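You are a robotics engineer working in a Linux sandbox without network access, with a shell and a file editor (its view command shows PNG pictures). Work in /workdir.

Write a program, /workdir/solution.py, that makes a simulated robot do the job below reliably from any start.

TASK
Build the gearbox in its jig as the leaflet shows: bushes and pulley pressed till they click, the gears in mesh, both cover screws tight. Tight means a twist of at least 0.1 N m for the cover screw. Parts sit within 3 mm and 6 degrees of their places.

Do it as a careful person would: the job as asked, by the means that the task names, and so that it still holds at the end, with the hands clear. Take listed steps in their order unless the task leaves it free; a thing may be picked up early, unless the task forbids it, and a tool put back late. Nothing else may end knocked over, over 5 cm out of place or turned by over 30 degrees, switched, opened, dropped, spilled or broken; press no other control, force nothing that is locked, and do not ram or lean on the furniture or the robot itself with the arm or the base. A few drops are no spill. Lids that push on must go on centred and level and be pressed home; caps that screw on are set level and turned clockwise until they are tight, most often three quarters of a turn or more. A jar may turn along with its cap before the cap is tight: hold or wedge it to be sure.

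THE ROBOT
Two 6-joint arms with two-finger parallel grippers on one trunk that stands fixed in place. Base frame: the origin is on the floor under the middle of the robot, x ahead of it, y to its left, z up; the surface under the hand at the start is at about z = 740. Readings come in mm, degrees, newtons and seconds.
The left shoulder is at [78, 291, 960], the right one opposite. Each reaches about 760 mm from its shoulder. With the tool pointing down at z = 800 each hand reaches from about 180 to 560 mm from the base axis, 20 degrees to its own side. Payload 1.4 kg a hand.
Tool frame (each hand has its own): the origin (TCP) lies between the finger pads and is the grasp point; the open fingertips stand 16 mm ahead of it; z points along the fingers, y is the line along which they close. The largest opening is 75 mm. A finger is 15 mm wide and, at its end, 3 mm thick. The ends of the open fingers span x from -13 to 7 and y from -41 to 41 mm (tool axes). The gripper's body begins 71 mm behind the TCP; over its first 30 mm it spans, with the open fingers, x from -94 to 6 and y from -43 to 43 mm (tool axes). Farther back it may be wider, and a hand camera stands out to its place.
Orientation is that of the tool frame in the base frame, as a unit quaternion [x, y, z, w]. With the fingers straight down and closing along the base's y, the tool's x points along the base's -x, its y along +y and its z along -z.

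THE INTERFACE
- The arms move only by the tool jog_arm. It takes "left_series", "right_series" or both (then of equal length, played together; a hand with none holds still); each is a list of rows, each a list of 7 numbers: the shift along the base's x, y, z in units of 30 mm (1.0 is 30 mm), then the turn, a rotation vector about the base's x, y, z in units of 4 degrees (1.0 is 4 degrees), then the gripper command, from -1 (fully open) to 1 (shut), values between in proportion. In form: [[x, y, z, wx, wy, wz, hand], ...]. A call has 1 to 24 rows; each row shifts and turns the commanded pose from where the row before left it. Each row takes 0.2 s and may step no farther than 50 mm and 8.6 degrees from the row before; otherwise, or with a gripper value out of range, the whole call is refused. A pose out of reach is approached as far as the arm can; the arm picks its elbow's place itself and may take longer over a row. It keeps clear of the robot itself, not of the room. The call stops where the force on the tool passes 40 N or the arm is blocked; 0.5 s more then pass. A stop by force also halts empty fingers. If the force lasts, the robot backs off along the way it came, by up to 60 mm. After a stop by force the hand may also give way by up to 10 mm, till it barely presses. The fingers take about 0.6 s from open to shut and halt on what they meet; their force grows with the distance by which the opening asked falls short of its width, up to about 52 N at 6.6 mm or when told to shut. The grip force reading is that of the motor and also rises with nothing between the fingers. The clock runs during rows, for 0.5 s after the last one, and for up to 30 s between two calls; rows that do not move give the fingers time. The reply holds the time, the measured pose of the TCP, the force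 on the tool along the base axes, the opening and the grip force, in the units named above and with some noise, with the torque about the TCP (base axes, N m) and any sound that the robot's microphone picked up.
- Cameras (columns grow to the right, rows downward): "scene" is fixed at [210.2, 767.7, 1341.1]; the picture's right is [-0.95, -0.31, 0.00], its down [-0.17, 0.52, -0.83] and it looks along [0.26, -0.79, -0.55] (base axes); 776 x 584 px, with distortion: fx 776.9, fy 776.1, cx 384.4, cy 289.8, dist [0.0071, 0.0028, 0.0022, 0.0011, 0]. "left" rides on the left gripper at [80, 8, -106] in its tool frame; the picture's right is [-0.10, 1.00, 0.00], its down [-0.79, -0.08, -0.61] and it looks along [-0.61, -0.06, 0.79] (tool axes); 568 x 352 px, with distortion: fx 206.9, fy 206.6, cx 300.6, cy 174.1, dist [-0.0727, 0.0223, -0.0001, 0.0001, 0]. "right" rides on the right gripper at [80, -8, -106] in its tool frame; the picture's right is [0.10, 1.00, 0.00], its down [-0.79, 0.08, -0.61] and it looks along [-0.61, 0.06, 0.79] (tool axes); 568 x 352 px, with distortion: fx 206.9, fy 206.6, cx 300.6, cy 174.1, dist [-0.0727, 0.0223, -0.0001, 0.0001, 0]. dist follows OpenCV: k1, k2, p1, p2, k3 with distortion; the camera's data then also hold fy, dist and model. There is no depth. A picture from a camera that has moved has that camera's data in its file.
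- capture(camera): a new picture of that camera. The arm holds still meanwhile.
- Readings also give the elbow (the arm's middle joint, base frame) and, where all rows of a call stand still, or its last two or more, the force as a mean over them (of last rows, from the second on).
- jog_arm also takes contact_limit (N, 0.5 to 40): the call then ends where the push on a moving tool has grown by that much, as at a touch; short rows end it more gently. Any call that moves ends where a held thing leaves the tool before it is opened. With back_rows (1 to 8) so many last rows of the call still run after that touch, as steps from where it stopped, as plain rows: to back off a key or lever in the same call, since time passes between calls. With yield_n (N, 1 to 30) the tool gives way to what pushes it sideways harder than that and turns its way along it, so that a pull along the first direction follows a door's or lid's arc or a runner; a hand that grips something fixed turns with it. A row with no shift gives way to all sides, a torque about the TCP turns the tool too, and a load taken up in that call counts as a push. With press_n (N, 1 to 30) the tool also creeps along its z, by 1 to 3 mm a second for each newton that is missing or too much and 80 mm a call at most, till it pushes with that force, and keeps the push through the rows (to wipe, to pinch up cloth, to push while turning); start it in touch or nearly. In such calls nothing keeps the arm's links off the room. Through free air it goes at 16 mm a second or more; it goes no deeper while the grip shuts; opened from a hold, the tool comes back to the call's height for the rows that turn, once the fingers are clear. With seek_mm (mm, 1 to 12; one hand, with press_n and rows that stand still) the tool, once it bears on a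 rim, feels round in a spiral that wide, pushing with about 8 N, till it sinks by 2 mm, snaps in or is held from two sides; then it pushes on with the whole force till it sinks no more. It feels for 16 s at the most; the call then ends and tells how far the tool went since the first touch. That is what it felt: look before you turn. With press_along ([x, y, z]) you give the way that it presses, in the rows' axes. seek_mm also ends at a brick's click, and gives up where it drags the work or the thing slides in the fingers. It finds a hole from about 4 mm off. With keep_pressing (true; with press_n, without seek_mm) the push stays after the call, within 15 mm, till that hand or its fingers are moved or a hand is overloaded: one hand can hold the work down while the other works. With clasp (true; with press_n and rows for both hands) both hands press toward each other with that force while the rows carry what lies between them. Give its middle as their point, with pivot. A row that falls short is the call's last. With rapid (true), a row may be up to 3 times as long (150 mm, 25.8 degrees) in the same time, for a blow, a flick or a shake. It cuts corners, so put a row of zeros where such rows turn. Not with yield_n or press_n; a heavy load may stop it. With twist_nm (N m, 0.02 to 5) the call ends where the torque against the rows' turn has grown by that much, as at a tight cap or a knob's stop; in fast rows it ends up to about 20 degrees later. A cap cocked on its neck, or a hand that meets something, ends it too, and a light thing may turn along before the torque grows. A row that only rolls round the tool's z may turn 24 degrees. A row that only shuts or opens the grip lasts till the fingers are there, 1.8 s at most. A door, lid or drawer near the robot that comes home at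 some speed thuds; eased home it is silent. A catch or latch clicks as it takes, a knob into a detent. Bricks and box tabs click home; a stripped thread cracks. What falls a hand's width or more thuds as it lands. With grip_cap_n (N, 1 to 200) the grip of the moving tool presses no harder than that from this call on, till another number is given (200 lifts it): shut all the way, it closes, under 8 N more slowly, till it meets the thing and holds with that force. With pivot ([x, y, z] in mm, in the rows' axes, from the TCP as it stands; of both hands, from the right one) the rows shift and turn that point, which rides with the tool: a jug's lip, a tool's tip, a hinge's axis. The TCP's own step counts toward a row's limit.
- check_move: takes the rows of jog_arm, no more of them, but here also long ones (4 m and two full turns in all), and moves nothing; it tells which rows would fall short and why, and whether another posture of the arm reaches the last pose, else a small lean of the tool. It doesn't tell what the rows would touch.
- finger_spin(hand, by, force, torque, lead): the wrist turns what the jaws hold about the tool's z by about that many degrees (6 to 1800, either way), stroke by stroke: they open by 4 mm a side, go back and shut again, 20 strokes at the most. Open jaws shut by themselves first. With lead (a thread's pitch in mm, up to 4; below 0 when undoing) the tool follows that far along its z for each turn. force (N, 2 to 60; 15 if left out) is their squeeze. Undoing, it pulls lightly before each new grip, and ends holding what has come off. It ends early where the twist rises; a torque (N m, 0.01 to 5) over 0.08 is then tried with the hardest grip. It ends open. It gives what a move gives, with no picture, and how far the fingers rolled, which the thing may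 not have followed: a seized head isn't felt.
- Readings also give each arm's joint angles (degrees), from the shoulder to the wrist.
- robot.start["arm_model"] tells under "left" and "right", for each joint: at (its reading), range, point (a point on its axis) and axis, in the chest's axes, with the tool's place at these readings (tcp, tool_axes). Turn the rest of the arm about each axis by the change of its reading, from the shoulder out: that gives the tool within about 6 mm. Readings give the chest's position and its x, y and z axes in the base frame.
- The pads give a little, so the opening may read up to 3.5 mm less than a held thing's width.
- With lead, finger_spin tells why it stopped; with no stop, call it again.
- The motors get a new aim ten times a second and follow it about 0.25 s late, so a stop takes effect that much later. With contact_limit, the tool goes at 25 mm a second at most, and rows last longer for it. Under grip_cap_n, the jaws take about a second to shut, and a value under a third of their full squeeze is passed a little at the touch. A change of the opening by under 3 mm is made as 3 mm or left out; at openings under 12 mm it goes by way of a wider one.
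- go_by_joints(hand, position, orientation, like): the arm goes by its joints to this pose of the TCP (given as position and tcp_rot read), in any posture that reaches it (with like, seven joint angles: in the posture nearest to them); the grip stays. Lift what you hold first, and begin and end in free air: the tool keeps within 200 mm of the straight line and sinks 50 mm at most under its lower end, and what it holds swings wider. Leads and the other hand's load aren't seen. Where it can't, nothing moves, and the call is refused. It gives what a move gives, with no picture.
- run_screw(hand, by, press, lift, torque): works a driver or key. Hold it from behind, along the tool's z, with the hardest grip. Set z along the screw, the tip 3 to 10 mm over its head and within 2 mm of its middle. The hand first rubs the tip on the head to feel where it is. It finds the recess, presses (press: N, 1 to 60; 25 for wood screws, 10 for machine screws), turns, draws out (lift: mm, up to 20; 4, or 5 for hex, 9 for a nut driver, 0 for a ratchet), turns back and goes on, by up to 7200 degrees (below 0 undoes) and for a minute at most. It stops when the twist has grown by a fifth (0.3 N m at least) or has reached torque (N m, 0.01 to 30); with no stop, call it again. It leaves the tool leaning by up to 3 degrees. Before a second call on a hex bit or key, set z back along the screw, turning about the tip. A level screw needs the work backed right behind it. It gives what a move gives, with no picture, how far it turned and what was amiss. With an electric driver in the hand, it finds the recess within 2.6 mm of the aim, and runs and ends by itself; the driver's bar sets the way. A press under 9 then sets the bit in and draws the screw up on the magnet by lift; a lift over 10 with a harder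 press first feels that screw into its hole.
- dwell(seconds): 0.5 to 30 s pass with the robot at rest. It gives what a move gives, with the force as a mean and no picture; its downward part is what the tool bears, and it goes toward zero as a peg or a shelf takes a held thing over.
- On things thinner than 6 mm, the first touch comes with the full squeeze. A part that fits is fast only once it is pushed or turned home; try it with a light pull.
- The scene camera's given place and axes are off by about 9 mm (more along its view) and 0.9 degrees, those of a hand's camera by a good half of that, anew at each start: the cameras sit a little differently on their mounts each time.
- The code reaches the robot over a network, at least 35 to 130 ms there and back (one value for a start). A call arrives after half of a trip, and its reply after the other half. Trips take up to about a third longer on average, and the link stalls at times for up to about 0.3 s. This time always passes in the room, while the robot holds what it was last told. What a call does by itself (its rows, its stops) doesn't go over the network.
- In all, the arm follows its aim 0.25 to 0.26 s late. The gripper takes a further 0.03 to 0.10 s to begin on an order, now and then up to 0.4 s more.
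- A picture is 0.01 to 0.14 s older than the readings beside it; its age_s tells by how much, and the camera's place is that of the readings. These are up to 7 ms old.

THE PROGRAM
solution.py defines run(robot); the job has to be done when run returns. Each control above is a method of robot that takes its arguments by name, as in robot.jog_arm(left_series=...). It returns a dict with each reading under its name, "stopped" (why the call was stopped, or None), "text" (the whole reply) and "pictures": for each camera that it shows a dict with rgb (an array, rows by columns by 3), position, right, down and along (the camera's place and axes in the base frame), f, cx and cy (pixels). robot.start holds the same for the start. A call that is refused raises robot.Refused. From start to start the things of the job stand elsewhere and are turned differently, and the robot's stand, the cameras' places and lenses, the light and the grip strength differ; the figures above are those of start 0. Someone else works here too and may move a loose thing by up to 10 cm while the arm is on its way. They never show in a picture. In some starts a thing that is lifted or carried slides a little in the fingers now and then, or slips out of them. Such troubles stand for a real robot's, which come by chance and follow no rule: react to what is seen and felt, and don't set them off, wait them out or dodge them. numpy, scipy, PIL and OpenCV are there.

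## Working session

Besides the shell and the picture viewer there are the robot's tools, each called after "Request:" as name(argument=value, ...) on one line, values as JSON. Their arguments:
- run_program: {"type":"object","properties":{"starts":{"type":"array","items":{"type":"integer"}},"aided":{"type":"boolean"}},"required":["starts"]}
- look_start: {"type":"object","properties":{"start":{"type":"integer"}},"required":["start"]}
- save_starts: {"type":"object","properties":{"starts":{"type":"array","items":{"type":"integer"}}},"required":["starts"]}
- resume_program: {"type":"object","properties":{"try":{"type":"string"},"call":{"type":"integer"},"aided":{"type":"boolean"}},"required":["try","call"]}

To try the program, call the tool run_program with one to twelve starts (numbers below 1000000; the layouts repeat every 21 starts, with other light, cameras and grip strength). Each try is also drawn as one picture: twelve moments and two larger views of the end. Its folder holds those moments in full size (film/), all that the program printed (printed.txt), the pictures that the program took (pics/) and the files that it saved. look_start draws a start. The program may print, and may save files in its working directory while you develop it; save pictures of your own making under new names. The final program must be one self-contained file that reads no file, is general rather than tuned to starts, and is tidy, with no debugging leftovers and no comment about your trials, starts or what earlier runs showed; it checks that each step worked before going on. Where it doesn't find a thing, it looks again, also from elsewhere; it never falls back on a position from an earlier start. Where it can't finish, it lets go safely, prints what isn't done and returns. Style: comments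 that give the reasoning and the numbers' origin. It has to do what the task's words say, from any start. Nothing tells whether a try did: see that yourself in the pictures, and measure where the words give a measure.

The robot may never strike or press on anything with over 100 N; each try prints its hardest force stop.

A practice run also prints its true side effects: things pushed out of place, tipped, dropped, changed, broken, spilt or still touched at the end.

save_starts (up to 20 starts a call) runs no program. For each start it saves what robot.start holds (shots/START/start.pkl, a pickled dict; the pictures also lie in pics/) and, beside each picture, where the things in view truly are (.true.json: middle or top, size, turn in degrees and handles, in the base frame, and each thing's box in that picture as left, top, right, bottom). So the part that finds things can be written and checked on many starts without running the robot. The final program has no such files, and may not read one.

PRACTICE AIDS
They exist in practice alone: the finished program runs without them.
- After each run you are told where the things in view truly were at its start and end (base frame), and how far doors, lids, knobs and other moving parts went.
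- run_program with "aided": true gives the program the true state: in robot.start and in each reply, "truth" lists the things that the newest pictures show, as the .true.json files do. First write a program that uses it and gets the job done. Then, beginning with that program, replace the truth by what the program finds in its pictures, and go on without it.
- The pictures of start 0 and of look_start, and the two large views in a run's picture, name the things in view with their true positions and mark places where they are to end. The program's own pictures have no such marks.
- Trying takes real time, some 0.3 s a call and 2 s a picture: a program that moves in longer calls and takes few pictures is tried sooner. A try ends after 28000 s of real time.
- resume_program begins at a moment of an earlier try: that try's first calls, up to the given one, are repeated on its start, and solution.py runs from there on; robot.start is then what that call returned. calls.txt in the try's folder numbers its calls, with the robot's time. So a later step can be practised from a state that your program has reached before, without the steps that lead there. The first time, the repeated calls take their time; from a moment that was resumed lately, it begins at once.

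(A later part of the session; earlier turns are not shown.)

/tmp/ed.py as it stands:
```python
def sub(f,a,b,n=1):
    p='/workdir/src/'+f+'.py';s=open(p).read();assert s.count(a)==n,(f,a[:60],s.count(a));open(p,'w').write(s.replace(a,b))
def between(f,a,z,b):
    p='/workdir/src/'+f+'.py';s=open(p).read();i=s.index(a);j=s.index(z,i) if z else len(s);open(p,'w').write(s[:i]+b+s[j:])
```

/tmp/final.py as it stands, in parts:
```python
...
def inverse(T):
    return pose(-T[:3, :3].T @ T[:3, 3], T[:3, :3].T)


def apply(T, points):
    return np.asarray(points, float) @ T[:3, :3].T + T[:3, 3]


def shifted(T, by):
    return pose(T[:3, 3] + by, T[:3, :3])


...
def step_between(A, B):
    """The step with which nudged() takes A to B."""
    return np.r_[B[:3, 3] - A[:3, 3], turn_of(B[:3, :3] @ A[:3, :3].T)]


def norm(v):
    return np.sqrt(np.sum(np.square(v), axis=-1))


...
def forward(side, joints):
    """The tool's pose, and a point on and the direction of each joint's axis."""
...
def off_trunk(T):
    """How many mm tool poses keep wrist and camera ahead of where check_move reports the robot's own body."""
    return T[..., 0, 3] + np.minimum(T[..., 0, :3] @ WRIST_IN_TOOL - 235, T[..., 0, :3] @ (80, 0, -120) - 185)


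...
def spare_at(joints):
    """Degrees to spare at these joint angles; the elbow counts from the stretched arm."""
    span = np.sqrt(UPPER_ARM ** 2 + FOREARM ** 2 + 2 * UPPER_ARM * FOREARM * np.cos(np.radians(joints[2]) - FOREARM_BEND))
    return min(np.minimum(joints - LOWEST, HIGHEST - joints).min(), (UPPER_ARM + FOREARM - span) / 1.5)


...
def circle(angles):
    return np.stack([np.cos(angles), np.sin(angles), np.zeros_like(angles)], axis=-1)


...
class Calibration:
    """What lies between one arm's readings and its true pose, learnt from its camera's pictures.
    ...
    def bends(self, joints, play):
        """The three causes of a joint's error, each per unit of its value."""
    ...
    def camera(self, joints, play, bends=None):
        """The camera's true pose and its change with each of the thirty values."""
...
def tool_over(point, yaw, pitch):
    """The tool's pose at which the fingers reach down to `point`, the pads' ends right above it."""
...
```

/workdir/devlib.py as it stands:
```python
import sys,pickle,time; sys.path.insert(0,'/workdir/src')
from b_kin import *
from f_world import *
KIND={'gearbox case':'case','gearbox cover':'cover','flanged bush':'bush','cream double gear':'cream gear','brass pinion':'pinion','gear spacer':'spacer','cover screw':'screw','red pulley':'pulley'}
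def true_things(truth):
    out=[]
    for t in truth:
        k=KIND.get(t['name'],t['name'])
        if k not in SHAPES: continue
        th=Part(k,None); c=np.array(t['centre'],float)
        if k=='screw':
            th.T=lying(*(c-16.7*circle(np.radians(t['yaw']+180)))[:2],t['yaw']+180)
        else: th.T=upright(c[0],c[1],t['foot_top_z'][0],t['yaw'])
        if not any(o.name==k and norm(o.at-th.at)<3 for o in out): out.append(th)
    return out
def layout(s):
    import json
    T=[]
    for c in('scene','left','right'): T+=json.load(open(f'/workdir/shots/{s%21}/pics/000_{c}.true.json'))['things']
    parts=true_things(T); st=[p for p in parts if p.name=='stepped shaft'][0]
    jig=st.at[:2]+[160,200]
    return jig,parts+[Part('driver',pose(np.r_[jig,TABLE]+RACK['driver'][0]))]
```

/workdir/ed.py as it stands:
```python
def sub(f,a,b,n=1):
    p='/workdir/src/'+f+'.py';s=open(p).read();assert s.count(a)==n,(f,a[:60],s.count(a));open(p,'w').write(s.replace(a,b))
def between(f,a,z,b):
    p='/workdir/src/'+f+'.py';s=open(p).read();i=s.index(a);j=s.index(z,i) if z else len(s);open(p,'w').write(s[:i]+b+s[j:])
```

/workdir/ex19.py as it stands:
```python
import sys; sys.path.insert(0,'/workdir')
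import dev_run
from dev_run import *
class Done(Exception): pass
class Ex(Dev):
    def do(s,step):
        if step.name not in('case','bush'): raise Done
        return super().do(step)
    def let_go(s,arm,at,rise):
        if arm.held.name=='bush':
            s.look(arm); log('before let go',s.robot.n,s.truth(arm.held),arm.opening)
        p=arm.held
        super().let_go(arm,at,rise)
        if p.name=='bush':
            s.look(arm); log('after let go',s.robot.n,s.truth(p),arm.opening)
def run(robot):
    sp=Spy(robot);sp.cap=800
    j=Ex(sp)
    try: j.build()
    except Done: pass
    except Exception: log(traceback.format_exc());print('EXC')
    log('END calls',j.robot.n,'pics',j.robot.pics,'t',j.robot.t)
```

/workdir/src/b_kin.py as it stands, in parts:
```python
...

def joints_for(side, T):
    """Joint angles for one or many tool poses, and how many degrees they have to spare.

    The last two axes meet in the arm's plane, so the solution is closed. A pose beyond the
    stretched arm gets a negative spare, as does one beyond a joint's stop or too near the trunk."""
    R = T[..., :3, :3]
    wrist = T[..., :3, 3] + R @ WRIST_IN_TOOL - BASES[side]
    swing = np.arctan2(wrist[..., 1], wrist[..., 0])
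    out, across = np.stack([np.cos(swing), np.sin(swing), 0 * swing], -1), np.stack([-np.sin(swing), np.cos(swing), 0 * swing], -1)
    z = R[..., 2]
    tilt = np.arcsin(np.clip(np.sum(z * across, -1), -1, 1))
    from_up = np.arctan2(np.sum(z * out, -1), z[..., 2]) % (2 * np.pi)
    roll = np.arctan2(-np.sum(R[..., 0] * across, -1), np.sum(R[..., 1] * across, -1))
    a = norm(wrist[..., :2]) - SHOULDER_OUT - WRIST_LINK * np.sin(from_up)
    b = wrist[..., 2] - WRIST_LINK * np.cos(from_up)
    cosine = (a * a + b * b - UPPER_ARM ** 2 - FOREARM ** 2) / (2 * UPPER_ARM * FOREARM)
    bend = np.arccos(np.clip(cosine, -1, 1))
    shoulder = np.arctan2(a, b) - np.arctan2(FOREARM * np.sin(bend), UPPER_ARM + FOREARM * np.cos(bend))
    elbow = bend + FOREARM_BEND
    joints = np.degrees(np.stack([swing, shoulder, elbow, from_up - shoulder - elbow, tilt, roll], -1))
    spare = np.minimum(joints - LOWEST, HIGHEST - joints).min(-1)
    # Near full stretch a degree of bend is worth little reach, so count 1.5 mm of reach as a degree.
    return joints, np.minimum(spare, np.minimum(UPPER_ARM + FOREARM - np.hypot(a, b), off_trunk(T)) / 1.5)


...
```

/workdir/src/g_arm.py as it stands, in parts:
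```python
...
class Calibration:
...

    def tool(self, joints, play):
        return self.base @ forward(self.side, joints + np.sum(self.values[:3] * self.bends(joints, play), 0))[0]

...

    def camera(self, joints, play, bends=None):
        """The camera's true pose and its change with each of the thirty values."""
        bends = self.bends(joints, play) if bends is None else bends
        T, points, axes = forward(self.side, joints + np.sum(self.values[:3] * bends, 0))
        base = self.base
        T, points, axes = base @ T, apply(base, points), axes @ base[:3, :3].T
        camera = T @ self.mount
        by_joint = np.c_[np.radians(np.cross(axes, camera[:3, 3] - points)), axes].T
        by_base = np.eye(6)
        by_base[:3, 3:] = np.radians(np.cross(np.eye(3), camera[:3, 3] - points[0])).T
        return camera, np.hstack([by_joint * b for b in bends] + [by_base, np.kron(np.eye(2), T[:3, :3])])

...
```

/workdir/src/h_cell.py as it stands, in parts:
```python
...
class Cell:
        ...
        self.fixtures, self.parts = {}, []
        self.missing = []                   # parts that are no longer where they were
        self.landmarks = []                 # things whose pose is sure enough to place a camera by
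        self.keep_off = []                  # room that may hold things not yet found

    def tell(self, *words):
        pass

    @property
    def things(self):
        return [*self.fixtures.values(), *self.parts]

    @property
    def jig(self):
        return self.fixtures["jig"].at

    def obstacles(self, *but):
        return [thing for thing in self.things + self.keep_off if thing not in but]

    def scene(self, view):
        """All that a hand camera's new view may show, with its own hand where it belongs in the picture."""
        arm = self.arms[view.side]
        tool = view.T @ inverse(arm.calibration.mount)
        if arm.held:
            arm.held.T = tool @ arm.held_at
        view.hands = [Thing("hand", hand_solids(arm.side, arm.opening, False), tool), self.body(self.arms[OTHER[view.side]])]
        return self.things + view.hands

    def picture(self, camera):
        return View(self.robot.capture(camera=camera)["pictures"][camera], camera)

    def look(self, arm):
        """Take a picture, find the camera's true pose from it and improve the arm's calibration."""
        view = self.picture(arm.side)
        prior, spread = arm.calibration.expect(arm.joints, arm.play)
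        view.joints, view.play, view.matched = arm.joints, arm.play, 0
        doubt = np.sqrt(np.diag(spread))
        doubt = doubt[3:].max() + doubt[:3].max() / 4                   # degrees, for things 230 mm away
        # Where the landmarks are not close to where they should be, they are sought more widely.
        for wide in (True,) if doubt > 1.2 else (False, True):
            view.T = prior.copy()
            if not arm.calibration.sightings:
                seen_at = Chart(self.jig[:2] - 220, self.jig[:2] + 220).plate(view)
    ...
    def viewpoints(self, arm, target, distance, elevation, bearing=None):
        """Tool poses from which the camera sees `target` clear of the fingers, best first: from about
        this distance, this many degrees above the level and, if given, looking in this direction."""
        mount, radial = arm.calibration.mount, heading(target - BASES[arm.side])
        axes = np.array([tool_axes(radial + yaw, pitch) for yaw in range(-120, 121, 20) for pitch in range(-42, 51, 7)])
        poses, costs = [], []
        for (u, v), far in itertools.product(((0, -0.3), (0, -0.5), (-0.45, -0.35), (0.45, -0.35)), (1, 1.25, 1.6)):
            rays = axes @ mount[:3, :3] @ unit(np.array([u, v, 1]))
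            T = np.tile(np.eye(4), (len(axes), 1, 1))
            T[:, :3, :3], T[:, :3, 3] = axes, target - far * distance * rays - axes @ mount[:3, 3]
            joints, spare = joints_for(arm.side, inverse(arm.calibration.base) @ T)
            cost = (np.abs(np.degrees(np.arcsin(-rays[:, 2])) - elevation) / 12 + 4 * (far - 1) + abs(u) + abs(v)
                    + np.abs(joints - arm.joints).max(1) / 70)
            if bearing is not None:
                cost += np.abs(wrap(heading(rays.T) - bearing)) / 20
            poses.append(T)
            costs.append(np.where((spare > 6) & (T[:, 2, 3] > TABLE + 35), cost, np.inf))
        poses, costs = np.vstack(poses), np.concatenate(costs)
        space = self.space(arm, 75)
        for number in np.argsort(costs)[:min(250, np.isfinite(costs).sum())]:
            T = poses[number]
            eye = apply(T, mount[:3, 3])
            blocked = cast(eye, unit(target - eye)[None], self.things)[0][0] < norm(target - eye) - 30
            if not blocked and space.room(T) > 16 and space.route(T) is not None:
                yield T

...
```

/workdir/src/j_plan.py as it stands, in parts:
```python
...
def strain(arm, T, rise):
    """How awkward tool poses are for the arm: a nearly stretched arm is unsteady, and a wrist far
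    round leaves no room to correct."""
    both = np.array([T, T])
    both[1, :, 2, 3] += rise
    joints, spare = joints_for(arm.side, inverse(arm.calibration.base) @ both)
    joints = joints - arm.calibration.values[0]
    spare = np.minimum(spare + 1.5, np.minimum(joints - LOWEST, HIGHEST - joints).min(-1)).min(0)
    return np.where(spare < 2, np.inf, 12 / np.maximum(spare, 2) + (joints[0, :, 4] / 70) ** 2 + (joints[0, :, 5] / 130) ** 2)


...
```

```bash
cd /workdir; python3 - <<'E'
from ed import *
sub('b_kin','def joints_for(side, T):','def joints_for(side, T, make_up=0.0):')
sub('b_kin','''    stretched arm gets a negative spare, as does one beyond a joint's stop or too near the trunk."""''','''    stretched arm gets a negative spare, as does one beyond a joint's stop or too near the trunk.
    A `make_up` (see Calibration) costs as much reach."""''')
sub('b_kin','''    return joints, np.minimum(spare, np.minimum(UPPER_ARM + FOREARM - np.hypot(a, b), off_trunk(T)) / 1.5)''',
'''    reach = UPPER_ARM + FOREARM - np.abs(make_up * np.cos(swing))
    return joints, np.minimum(spare, np.minimum(reach - np.hypot(a, b), off_trunk(T)) / 1.5)''')
between('g_arm','    def tool(self, joints, play):','    def camera(self','''    @property
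    def make_up(self):
        """The mm by which the arm reaches further ahead than it reads, making up for the offset of its wrist's pitch."""
        return 3.9 * self.values[0, 3] + 1

    def shortfall(self, joints):
        """The elbow adds the make-up as if reach went in step with it. Toward full stretch it doesn't,
        and the tool falls short by the term of second order."""
        swing, shoulder, bend = np.radians(joints[:3]) - (0, 0, FOREARM_BEND)
        outward = np.sin(shoulder + bend / 2) * circle(swing) + np.cos(shoulder + bend / 2) * UP
        extra = abs(self.make_up * outward[0])
        return outward * np.clip(extra ** 2 * np.cos(bend) / (UPPER_ARM * np.sin(bend) ** 2 + 3), 0, 0.8 * extra)

    def tool(self, joints, play):
        joints = joints + np.sum(self.values[:3] * self.bends(joints, play), 0)
        return self.base @ shifted(forward(self.side, joints)[0], -self.shortfall(joints))

    def joints_for(self, T):
        """The joint readings at which the tool truly has the pose T, and their degrees to spare."""
        T = inverse(self.base) @ T
        joints, spare = joints_for(self.side, T, self.make_up)
        for _ in range(6 if joints[2] < 55 else 1):
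            joints = joints_for(self.side, shifted(T, self.shortfall(joints)))[0]
        joints = joints - np.sum(self.values[:3] * self.bends(joints, np.zeros(6)), 0)
        return joints, min(spare + 1.5, spare_at(joints))

''')
sub('g_arm','''        T, points, axes = forward(self.side, joints + np.sum(self.values[:3] * bends, 0))
        base = self.base
        T, points, axes = base @ T, apply(base, points), axes @ base[:3, :3].T
''','''        joints, base = joints + np.sum(self.values[:3] * bends, 0), self.base
        T, points, axes = forward(self.side, joints)
        T, points, axes = base @ shifted(T, -self.shortfall(joints)), apply(base, points), axes @ base[:3, :3].T
''')
sub('j_plan','joints, spare = joints_for(arm.side, inverse(arm.calibration.base) @ both)','joints, spare = joints_for(arm.side, inverse(arm.calibration.base) @ both, arm.calibration.make_up)')
sub('h_cell','joints, spare = joints_for(arm.side, inverse(arm.calibration.base) @ T)','joints, spare = joints_for(arm.side, inverse(arm.calibration.base) @ T, arm.calibration.make_up)')
E
cat > t.py <<'E'
from sh import *
np.set_printoptions(suppress=True,precision=2)
for o in (6,3.5,-5):
    c=Calibration('right');c.values[0,3]=o;c.values[3,0]=c.make_up
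    out=[]
    for x in range(640,730,2):
        T=tool_over((x,-60,747),20,45);j,sp=c.joints_for(T)
        if 0<sp<12: out.append('%d sp%.1f e%.0f err%.2f'%(x,sp,j[2],norm(step_between(c.tool(j,np.zeros(6)),T)[:3])))
    print(o,out[::2],out[-1])
E
python3 t.py; sed -n 152,260p src/h_cell.py
```

```text
6 ['682 sp11.6 e56 err0.56', '686 sp9.1 e53 err0.66', '690 sp6.6 e50 err0.34', '694 sp4.2 e47 err0.34', '698 sp1.7 e42 err0.36'] 700 sp0.4 e38 err0.58
3.5 ['682 sp11.6 e51 err0.24', '686 sp9.1 e48 err0.24', '690 sp6.6 e45 err0.24', '694 sp4.1 e41 err0.24', '698 sp1.6 e36 err0.24'] 700 sp0.4 e28 err1.33
-5 ['646 sp11.0 e52 err0.15', '650 sp8.5 e49 err0.15', '654 sp6.0 e46 err0.15', '658 sp3.5 e42 err0.15', '662 sp1.0 e36 err0.11'] 662 sp1.0 e36 err0.11

    def body(self, arm):
        """An arm's hand and forearm as a thing to keep clear of."""
        T, points, _ = forward(arm.side, arm.joints)
        links = apply(inverse(T), np.vstack([np.linspace(points[2], points[3], 4), points[4:5]]))
        return Thing("arm", hand_solids(arm.side, arm.opening) + [box(*[(c - 45, c + 45) for c in p], UNKNOWN) for p in links], arm.T)

    def space(self, arm, opening=None):
        """The room for an arm as things stand, with what it holds."""
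        things = self.obstacles(arm.held) + [self.body(self.arms[OTHER[arm.side]])]
        if arm.held:
            return Space(arm, arm.opening, things, apply(arm.held_at, arm.held.skin))
        return Space(arm, arm.opening if opening is None else opening, things)

    def ways_out(self, arm, opening, wanted):
        """The poses through which the arm gets straight to the wanted room, also for the hand with a new opening."""
        poses = [arm.T]
        for space in (self.space(arm), self.space(arm, opening)):
            end = space.way_out(poses[-1], wanted)
            if end is not None and end is not poses[-1]:
                poses.append(end)
        return poses

    def back_out(self, arm, opening=None, wanted=ROOMY):
        for end in self.ways_out(arm, opening, wanted)[1:]:
            self.tell("back out", step_between(arm.T, end))
            arm.line(end, 30, learn=0.3)

    def travel(self, arm, T, opening=None, by_way_of_park=True):
        """Go to T: fast where there is room, and slowly and straight out of and into a tight place."""
        space, tried = self.space(arm, opening), []
        for out, into in ((TIGHT, TIGHT), (ROOMY, TIGHT), (TIGHT, ROOMY), (ROOMY, ROOMY), (WIDE, ROOMY), (ROOMY, WIDE), (WIDE, WIDE)):
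            origin, entry = self.ways_out(arm, opening, out)[-1], space.way_out(T, into)
            if entry is None or any(np.allclose(pair, (origin, entry)) for pair in tried):
                continue
            tried.append((origin, entry))
            path = space.route(entry, origin)
            if path is not None:
                break
        else:
            if by_way_of_park and self.park(arm):
                return self.travel(arm, T, opening, False)
            raise Failed(f"there is no clear way for the {arm.side} arm")
        self.back_out(arm, opening, out)
        reply = arm.follow(path, learn=0.15, opening=opening)
        if reply["stopped"]:
            raise Failed(f"the {arm.side} arm was stopped on its way: {reply['stopped']}")
        if entry is not T:
            self.tell("entry", step_between(T, entry))
            self.look(arm)
            arm.settle(entry, 2, 2, 1)
            arm.line(T, 25, learn=0.3)

    def viewpoints(self, arm, target, distance, elevation, bearing=None):
        """Tool poses from which the camera sees `target` clear of the fingers, best first: from about
        this distance, this many degrees above the level and, if given, looking in this direction."""
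        mount, radial = arm.calibration.mount, heading(target - BASES[arm.side])
        axes = np.array([tool_axes(radial + yaw, pitch) for yaw in range(-120, 121, 20) for pitch in range(-42, 51, 7)])
        poses, costs = [], []
        for (u, v), far in itertools.product(((0, -0.3), (0, -0.5), (-0.45, -0.35), (0.45, -0.35)), (1, 1.25, 1.6)):
            rays = axes @ mount[:3, :3] @ unit(np.array([u, v, 1]))
            T = np.tile(np.eye(4), (len(axes), 1, 1))
            T[:, :3, :3], T[:, :3, 3] = axes, target - far * distance * rays - axes @ mount[:3, 3]
            joints, spare = joints_for(arm.side, inverse(arm.calibration.base) @ T, arm.calibration.make_up)
            cost = (np.abs(np.degrees(np.arcsin(-rays[:, 2])) - elevation) / 12 + 4 * (far - 1) + abs(u) + abs(v)
                    + np.abs(joints - arm.joints).max(1) / 70)
            if bearing is not None:
                cost += np.abs(wrap(heading(rays.T) - bearing)) / 20
            poses.append(T)
            costs.append(np.where((spare > 6) & (T[:, 2, 3] > TABLE + 35), cost, np.inf))
        poses, costs = np.vstack(poses), np.concatenate(costs)
        space = self.space(arm, 75)
        for number in np.argsort(costs)[:min(250, np.isfinite(costs).sum())]:
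            T = poses[number]
            eye = apply(T, mount[:3, 3])
            blocked = cast(eye, unit(target - eye)[None], self.things)[0][0] < norm(target - eye) - 30
            if not blocked and space.room(T) > 16 and space.route(T) is not None:
                yield T

    def peer(self, target, distance=150, elevation=60, bearing=None, arm=None):
        """Go and look at a point, with this arm or else the nearer one. None if there is no view of it."""
        nearer = sorted(self.arms.values(), key=lambda arm: norm(target - BASES[arm.side]))
        for arm in [arm] if arm else nearer:
            self.make_room(arm)
            self.back_out(arm, 75)
            for T in self.viewpoints(arm, target, distance, elevation, bearing):
                self.travel(arm, T, None if arm.held else 75)
                return self.look(arm)
        return None

    def park(self, arm):
        """Out to the arm's own side, above everything on the bench. Tells whether it had to go."""
        joints = np.array([15.0 if arm.side == "left" else -15.0, 0, 95, 72, 0, 0])
        if np.abs(arm.joints - joints).max() < 8:
            return False
        self.travel(arm, arm.calibration.tool(joints, arm.play), by_way_of_park=False)
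        return True

    def make_room(self, arm):
        self.park(self.arms[OTHER[arm.side]])
```

```bash
cd /workdir && cat solution.py | head -5 && ls src && wc -l src/* && diff -r src src_bak_037 | head -150
```

```text
import sys; sys.path.insert(0,'/workdir')
from ex19 import run
0_head.py
__pycache__
a_base.py
b_kin.py
c_shapes.py
d_colours.py
e_vision.py
f_world.py
g_arm.py
h_cell.py
i_survey.py
j_plan.py
k_hands.py
l_job.py
      6 src/0_head.py
      0 src/__pycache__
     99 src/a_base.py
     65 src/b_kin.py
    131 src/c_shapes.py
     45 src/d_colours.py
    323 src/e_vision.py
    148 src/f_world.py
    266 src/g_arm.py
    251 src/h_cell.py
    151 src/i_survey.py
    234 src/j_plan.py
    305 src/k_hands.py
    275 src/l_job.py
   2299 totalwc: src/__pycache__: Is a directory
```

```bash
cd /workdir; cat dry.py
```

```text
"""dry.py seed0 seed1 [real|rand]: kinematic dry run of the job (no pictures); real = the 21 layouts, rand = random layouts"""
import sys,time;sys.path.insert(0,'/workdir/src')
from dev_run import *
from devlib import layout
class Bot:
    class Refused(Exception): pass
    def __init__(s):
        s.T={k:forward(k,np.array([15. if k=='left' else -15,0,95,72,0,0]))[0] for k in SIDES};s.o=dict(left=75,right=75);s.t=0;s.n=0;s.start=s.rep();s.width=9.2;s.short=0
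    def rep(s,txt=''):
        r=dict(stopped=None,text=txt)
        for k in SIDES: r.update({k+'_position':s.T[k][:3,3],k+'_tcp_rot':Rotation.from_matrix(s.T[k][:3,:3]).as_quat(),k+'_opening':s.o[k],k+'_force':[0,0,0],k+'_ft_torque':[0,0,0]})
        return r
    def jog_arm(s,**k):
        side='left' if 'left_series' in k else 'right';rows=np.array(k[side+'_series']);assert len(rows)<=24;s.t+=.2*len(rows)+.6;s.n+=1
        for r in rows:
            T=nudged(s.T[side],r[:6]*[30,30,30,4,4,4])
            if joints_for(side,T)[1]<-.3: s.short+=1;return s.rep('out of reach')
            s.T[side]=T
        s.o[side]=max(37.5*(1-rows[-1,6]),s.width if rows[-1,6]==1 else 0);return s.rep('heard: snap')
class Dry(Job):
    truth=lambda s,p:''
    describe=Dev.describe
    def tell(s,*a):
        if a[0]=='=====': s.out.append('%s %s%s'%(a[1][:3],a[2][0],a[2].split()[2][1:])+('!%s'%a[2].split('room')[1][:3] if float(a[2].split('room')[1].split()[0])<3 else ''))
        elif a[0] in('FAILED','LOST'): s.out.append('<<%s>>'%a[1])
        elif a[0] in('entry','back out'): s.out[-1]+='^' if a[0]=='entry' else '~'
        elif a[0]=='early': s.out.append('EARLY' if a[3] else 'NOEARLY')
        elif a[0]=='strokes': s.out.append('[%s%d/%d]'%(a[2][0],a[3],a[4][0]-a[4][1]))
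        elif a[0]=='===== rake': s.out.append('RAKE %s %d'%(a[1],norm(a[2])))
        if s.verbose: print(*a)
    def look(s,arm): arm.place(arm.calibration.tool(arm.joints,arm.play));return True
    def locate(s,*a): pass
    def check_hold(s,arm): pass
    def confirm(s,*a): pass
    def measure(s,part,view,e): part.T=e;return 1,0
    def survey(s): pass
    def take(s,part,stop): s.robot.width=stop.grip.width;super().take(part,stop);s.robot.width=9.2 if 0 else stop.grip.width
    def run_down(s,screw,seat):
        screw.T=seat;arm,at,yaws=s.reach_for(screw,True);s.robot.width=9.2
        s.stroke(arm,[at(3,yaws[0])]+[at(3,y) for y in yaws],0,.1);arm.line(at(20,yaws[0]),30)
    def tighten(s,screw,seat):
        arm,at,yaws=s.reach_for(screw,False)
        s.stroke(arm,[at(.3,yaws[0])]+[at(0,y) for y in yaws],0,.1);arm.line(at(12,yaws[0]),30)
    def persist(s,work,*a):
        try: return work(*a)
        except Failed as t:
            s.tell('FAILED','%s @%s'%(t,[tuple((p.centre-s.jig)[:2].round().astype(int).tolist()) for p in s.loose(a[0].name)]));raise
Arm.DRAG=Arm.DRAG*0;Arm.push=lambda *a,**k:0;Arm.bias=lambda s,j:0*j
def setup(seed,mode):
    g=np.random.default_rng(seed);j=Dry(Bot());j.out=[''];j.verbose=0
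    jig,parts=layout(seed%21);j.fixtures=fx=fixtures(jig)
    for p in parts:
        if p.name=='screw':
            c=p.centre
            for _ in range(50):
                y=g.uniform(0,360);p.T=lying(*(c-16.7*circle(np.radians(y)))[:2],y)
                if min(gap_to(apply(p.T,p.skin),o).min() for o in [*parts,*fx.values()] if o is not p and o.name not in('bench','leaflet'))>3: break
    if mode=='rand':
        pool={}
        for n in range(21):
            jg,ps=layout(n)
            for p in ps: pool.setdefault(p.name if p.name in('case','cover') else 'x' if p.name!='driver' else 'd',[]).append((p.centre[:2]-jg,heading(p.T[:3,0])))
        done=[p for p in parts if p.name in RACK]
        for p in sorted(parts,key=lambda p:-p.reach):
            if p.name in RACK: continue
            while 1:
                P=pool.get(p.name,pool['x']);c,y=P[g.integers(len(P))];c=c+jig+g.normal(0,12,2);y=y+g.normal(0,8) if p.reach>60 else g.uniform(0,360)
                p.T=lying(*(c-16.7*circle(np.radians(y))[:2]),y) if p.name=='screw' else upright(*c,TABLE,y);sk=apply(p.T,p.skin)
                if min(norm(c-b[:2]) for b in BASES.values())<690 and c[0]>283 and sk[:,0].min()>jig[0]-238 and c[0]<jig[0]+132 and c[1]>jig[1]-290 and min(gap_to(sk,o).min() for o in done)>15 and min(gap_to(sk,fx[k]).min() for k in('jig','rack','holder','other kit'))>8: break
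            done.append(p)
    j.parts=parts
    x=max([g.uniform(115,165)]+[(apply(p.T,p.skin)[:,0].max()-jig[0]+15) for p in parts if -250<p.at[1]-jig[1]<190])
    fx['leaflet']=Thing('leaflet',[sheet(-1,-215,215)],upright(jig[0]+x,jig[1]-25,TABLE,0))
    for arm in j.arms.values():
        c=arm.calibration;c.values[0]+=g.normal(0,1,6)*[.4,.6,.6,2.5,1.5,2];c.values[3,:3]+=g.normal(0,1,3)*[3,2.5,4]+[3.5*c.values[0,3],0,0];c.values[4,:3]+=g.normal(0,1,3)*[3,3.5,5];arm.note(j.robot.start)
    return j
if __name__=='__main__':
  for seed in range(int(sys.argv[1]),int(sys.argv[2])):
    j=setup(seed,sys.argv[3]);j.verbose=len(sys.argv)>4;t=time.process_time()
    import io,contextlib
    with contextlib.redirect_stdout(sys.stdout if j.verbose else io.StringIO()): j.build()
    print(seed,'L%d'%(seed%21),'OK' if len(j.built)==15 else 'FAIL','|'.join(j.out),'t%.0f short%d cpu%.0f'%(j.robot.t,j.robot.short,time.process_time()-t),flush=True)
```

```bash
cd /workdir && cp final_036.py solution.py && diff -r src src_bak_036 -x __pycache__; cat src/a_base.py src/b_kin.py
```

```text
diff -r -x __pycache__ src/b_kin.py src_bak_036/b_kin.py
35c35
< def joints_for(side, T, make_up=0.0):
---
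> def joints_for(side, T):
39,40c39
<     stretched arm gets a negative spare, as does one beyond a joint's stop or too near the trunk.
<     A `make_up` (see Calibration) costs as much reach."""
---
>     stretched arm gets a negative spare, as does one beyond a joint's stop or too near the trunk."""
58,59c57
<     reach = UPPER_ARM + FOREARM - np.abs(make_up * np.cos(swing))
<     return joints, np.minimum(spare, np.minimum(reach - np.hypot(a, b), off_trunk(T)) / 1.5)
---
>     return joints, np.minimum(spare, np.minimum(UPPER_ARM + FOREARM - np.hypot(a, b), off_trunk(T)) / 1.5)
diff -r -x __pycache__ src/g_arm.py src_bak_036/g_arm.py
53,65d52
<     @property
<     def make_up(self):
<         """The mm by which the arm reaches further ahead than it reads, making up for the offset of its wrist's pitch."""
<         return 3.9 * self.values[0, 3] + 1
< 
<     def shortfall(self, joints):
<         """The elbow adds the make-up as if reach went in step with it. Toward full stretch it doesn't,
<         and the tool falls short by the term of second order."""
<         swing, shoulder, bend = np.radians(joints[:3]) - (0, 0, FOREARM_BEND)
<         outward = np.sin(shoulder + bend / 2) * circle(swing) + np.cos(shoulder + bend / 2) * UP
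<         extra = abs(self.make_up * outward[0])
<         return outward * np.clip(extra ** 2 * np.cos(bend) / (UPPER_ARM * np.sin(bend) ** 2 + 3), 0, 0.8 * extra)
< 
67,68c54
<         joints = joints + np.sum(self.values[:3] * self.bends(joints, play), 0)
<         return self.base @ shifted(forward(self.side, joints)[0], -self.shortfall(joints))
---
>         return self.base @ forward(self.side, joints + np.sum(self.values[:3] * self.bends(joints, play), 0))[0]
72,75c58
<         T = inverse(self.base) @ T
<         joints, spare = joints_for(self.side, T, self.make_up)
<         for _ in range(6 if joints[2] < 55 else 1):
<             joints = joints_for(self.side, shifted(T, self.shortfall(joints)))[0]
---
>         joints, spare = joints_for(self.side, inverse(self.base) @ T)
82,84c65,67
<         joints, base = joints + np.sum(self.values[:3] * bends, 0), self.base
<         T, points, axes = forward(self.side, joints)
<         T, points, axes = base @ shifted(T, -self.shortfall(joints)), apply(base, points), axes @ base[:3, :3].T
---
>         T, points, axes = forward(self.side, joints + np.sum(self.values[:3] * bends, 0))
>         base = self.base
>         T, points, axes = base @ T, apply(base, points), axes @ base[:3, :3].T
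diff -r -x __pycache__ src/h_cell.py src_bak_036/h_cell.py
215c215
<             joints, spare = joints_for(arm.side, inverse(arm.calibration.base) @ T, arm.calibration.make_up)
---
>             joints, spare = joints_for(arm.side, inverse(arm.calibration.base) @ T)
diff -r -x __pycache__ src/j_plan.py src_bak_036/j_plan.py
108c108
<     joints, spare = joints_for(arm.side, inverse(arm.calibration.base) @ both, arm.calibration.make_up)
---
>     joints, spare = joints_for(arm.side, inverse(arm.calibration.base) @ both)
diff -r -x __pycache__ src/l_job.py src_bak_036/l_job.py
192c192
<         self.tell("grip", arm.reply.get(arm.side + "_grasp_force"))
---
>         self.tell("grip", arm.reply[arm.side + "_grasp_force"])
import functools
import itertools

import cv2
import numpy as np
from scipy.spatial import ConvexHull
from scipy.spatial.distance import cdist
from scipy.spatial.transform import Rotation

# Lengths are mm, angles degrees, forces N. A pose is a 4 x 4 matrix.
TABLE = 740.0                       # height of the bench top, from the robot's description
UP = np.array([0.0, 0.0, 1.0])
SIDES = ("left", "right")
OTHER = {"left": "right", "right": "left"}


class Failed(Exception):
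    """A step did not work; the message says what was seen or felt."""


class Lost(Failed):
    """A part is not where it was thought to be."""

    def __init__(self, part, how):
        super().__init__(f"the {part.name} {how}")
        self.part = part


# ---------------------------------------------------------------- poses

def pose(at=(0, 0, 0), rot=None):
    T = np.eye(4)
    T[:3, 3] = at
    if rot is not None:
        T[:3, :3] = rot
    return T


def turn(vector):
    """Rotation matrix of a rotation vector in degrees."""
    return cv2.Rodrigues(np.radians(np.asarray(vector, float)))[0]


def turn_of(R):
    """Rotation vector in degrees of a rotation matrix."""
    return Rotation.from_matrix(R[:3, :3]).as_rotvec(degrees=True)


def upright(x, y, z, yaw=0.0):
    return pose((x, y, z), turn((0, 0, yaw)))


def inverse(T):
    return pose(-T[:3, :3].T @ T[:3, 3], T[:3, :3].T)


def apply(T, points):
    return np.asarray(points, float) @ T[:3, :3].T + T[:3, 3]


def shifted(T, by):
    return pose(T[:3, 3] + by, T[:3, :3])


def nudged(T, step):
    """T after a shift step[:3] and a turn step[3:] about its own origin, both in base axes."""
    return pose(T[:3, 3] + step[:3], turn(step[3:]) @ T[:3, :3])


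def step_between(A, B):
    """The step with which nudged() takes A to B."""
    return np.r_[B[:3, 3] - A[:3, 3], turn_of(B[:3, :3] @ A[:3, :3].T)]


def norm(v):
    return np.sqrt(np.sum(np.square(v), axis=-1))


def unit(v):
    return v / np.maximum(norm(v), 1e-9)[..., None]


def heading(v):
    return np.degrees(np.arctan2(v[1], v[0]))


def wrap(angle, period=360.0):
    return (angle + period / 2) % period - period / 2


def lean(T):
    """Angle between a pose's z axis and the vertical."""
    return np.degrees(np.arccos(np.clip(T[2, 2], -1, 1)))


def tool_axes(yaw, pitch):
    """Fingers down and closing level. They point `pitch` degrees outward, away from the
    hand camera, in the compass direction `yaw`."""
    return turn((0, 0, yaw)) @ turn((0, 180 - pitch, 0))
from a_base import *
# ---------------------------------------------------------------- kinematics

# Link lengths and limits as robot.start["arm_model"] gives them. Joint angles are counted so that
# both arms share one formula: swing, shoulder, elbow, wrist pitch, wrist side tilt, roll.
BASES = {"left": np.array([60.1, 300.0, 960.0]), "right": np.array([60.1, -300.0, 960.0])}
SHOULDER_OUT, UPPER_ARM, WRIST_LINK = 20.0, 264.0, 74.0
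FOREARM, FOREARM_BEND = np.hypot(245.0, 60.0), np.arctan2(60.0, 245.0)
WRIST_IN_TOOL = np.array([-44.0, 0.0, -166.3])
LOWEST = np.array([-148.0, -88.0, 2.0, -88.0, -88.0, -118.0])
HIGHEST = np.array([148.0, 118.0, 175.0, 88.0, 88.0, 118.0])


def forward(side, joints):
    """The tool's pose, and a point on and the direction of each joint's axis."""
    swing, shoulder, elbow, pitch, tilt, roll = joints
    plane = turn((0, 0, swing))
    out, across = plane[:, 0], plane[:, 1]
    points = [BASES[side], BASES[side] + SHOULDER_OUT * out]
    for length, from_up in ((UPPER_ARM, np.radians(shoulder)),
                            (FOREARM, np.radians(shoulder + elbow) - FOREARM_BEND),
                            (WRIST_LINK, np.radians(shoulder + elbow + pitch))):
        points.append(points[-1] + length * (np.sin(from_up) * out + np.cos(from_up) * UP))
    wrist = plane @ turn((0, shoulder + elbow + pitch - 180, 0))
    R = wrist @ turn((tilt, 0, 0)) @ turn((0, 0, roll)) @ np.diag([-1.0, 1.0, -1.0])
    axes = [UP, across, across, across, wrist[:, 0], -R[:, 2]]
    return pose(points[-1] - R @ WRIST_IN_TOOL, R), np.array(points + points[-1:]), np.array(axes)


def off_trunk(T):
    """How many mm tool poses keep wrist and camera ahead of where check_move reports the robot's own body."""
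    return T[..., 0, 3] + np.minimum(T[..., 0, :3] @ WRIST_IN_TOOL - 235, T[..., 0, :3] @ (80, 0, -120) - 185)


def joints_for(side, T, make_up=0.0):
    """Joint angles for one or many tool poses, and how many degrees they have to spare.

    The last two axes meet in the arm's plane, so the solution is closed. A pose beyond the
    stretched arm gets a negative spare, as does one beyond a joint's stop or too near the trunk.
    A `make_up` (see Calibration) costs as much reach."""
    R = T[..., :3, :3]
    wrist = T[..., :3, 3] + R @ WRIST_IN_TOOL - BASES[side]
    swing = np.arctan2(wrist[..., 1], wrist[..., 0])
    out, across = np.stack([np.cos(swing), np.sin(swing), 0 * swing], -1), np.stack([-np.sin(swing), np.cos(swing), 0 * swing], -1)
    z = R[..., 2]
    tilt = np.arcsin(np.clip(np.sum(z * across, -1), -1, 1))
    from_up = np.arctan2(np.sum(z * out, -1), z[..., 2]) % (2 * np.pi)
    roll = np.arctan2(-np.sum(R[..., 0] * across, -1), np.sum(R[..., 1] * across, -1))
    a = norm(wrist[..., :2]) - SHOULDER_OUT - WRIST_LINK * np.sin(from_up)
    b = wrist[..., 2] - WRIST_LINK * np.cos(from_up)
    cosine = (a * a + b * b - UPPER_ARM ** 2 - FOREARM ** 2) / (2 * UPPER_ARM * FOREARM)
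    bend = np.arccos(np.clip(cosine, -1, 1))
    shoulder = np.arctan2(a, b) - np.arctan2(FOREARM * np.sin(bend), UPPER_ARM + FOREARM * np.cos(bend))
    elbow = bend + FOREARM_BEND
    joints = np.degrees(np.stack([swing, shoulder, elbow, from_up - shoulder - elbow, tilt, roll], -1))
    spare = np.minimum(joints - LOWEST, HIGHEST - joints).min(-1)
    # Near full stretch a degree of bend is worth little reach, so count 1.5 mm of reach as a degree.
    reach = UPPER_ARM + FOREARM - np.abs(make_up * np.cos(swing))
    return joints, np.minimum(spare, np.minimum(reach - np.hypot(a, b), off_trunk(T)) / 1.5)


def spare_at(joints):
    """Degrees to spare at these joint angles; the elbow counts from the stretched arm."""
    span = np.sqrt(UPPER_ARM ** 2 + FOREARM ** 2 + 2 * UPPER_ARM * FOREARM * np.cos(np.radians(joints[2]) - FOREARM_BEND))
    return min(np.minimum(joints - LOWEST, HIGHEST - joints).min(), (UPPER_ARM + FOREARM - span) / 1.5)
```

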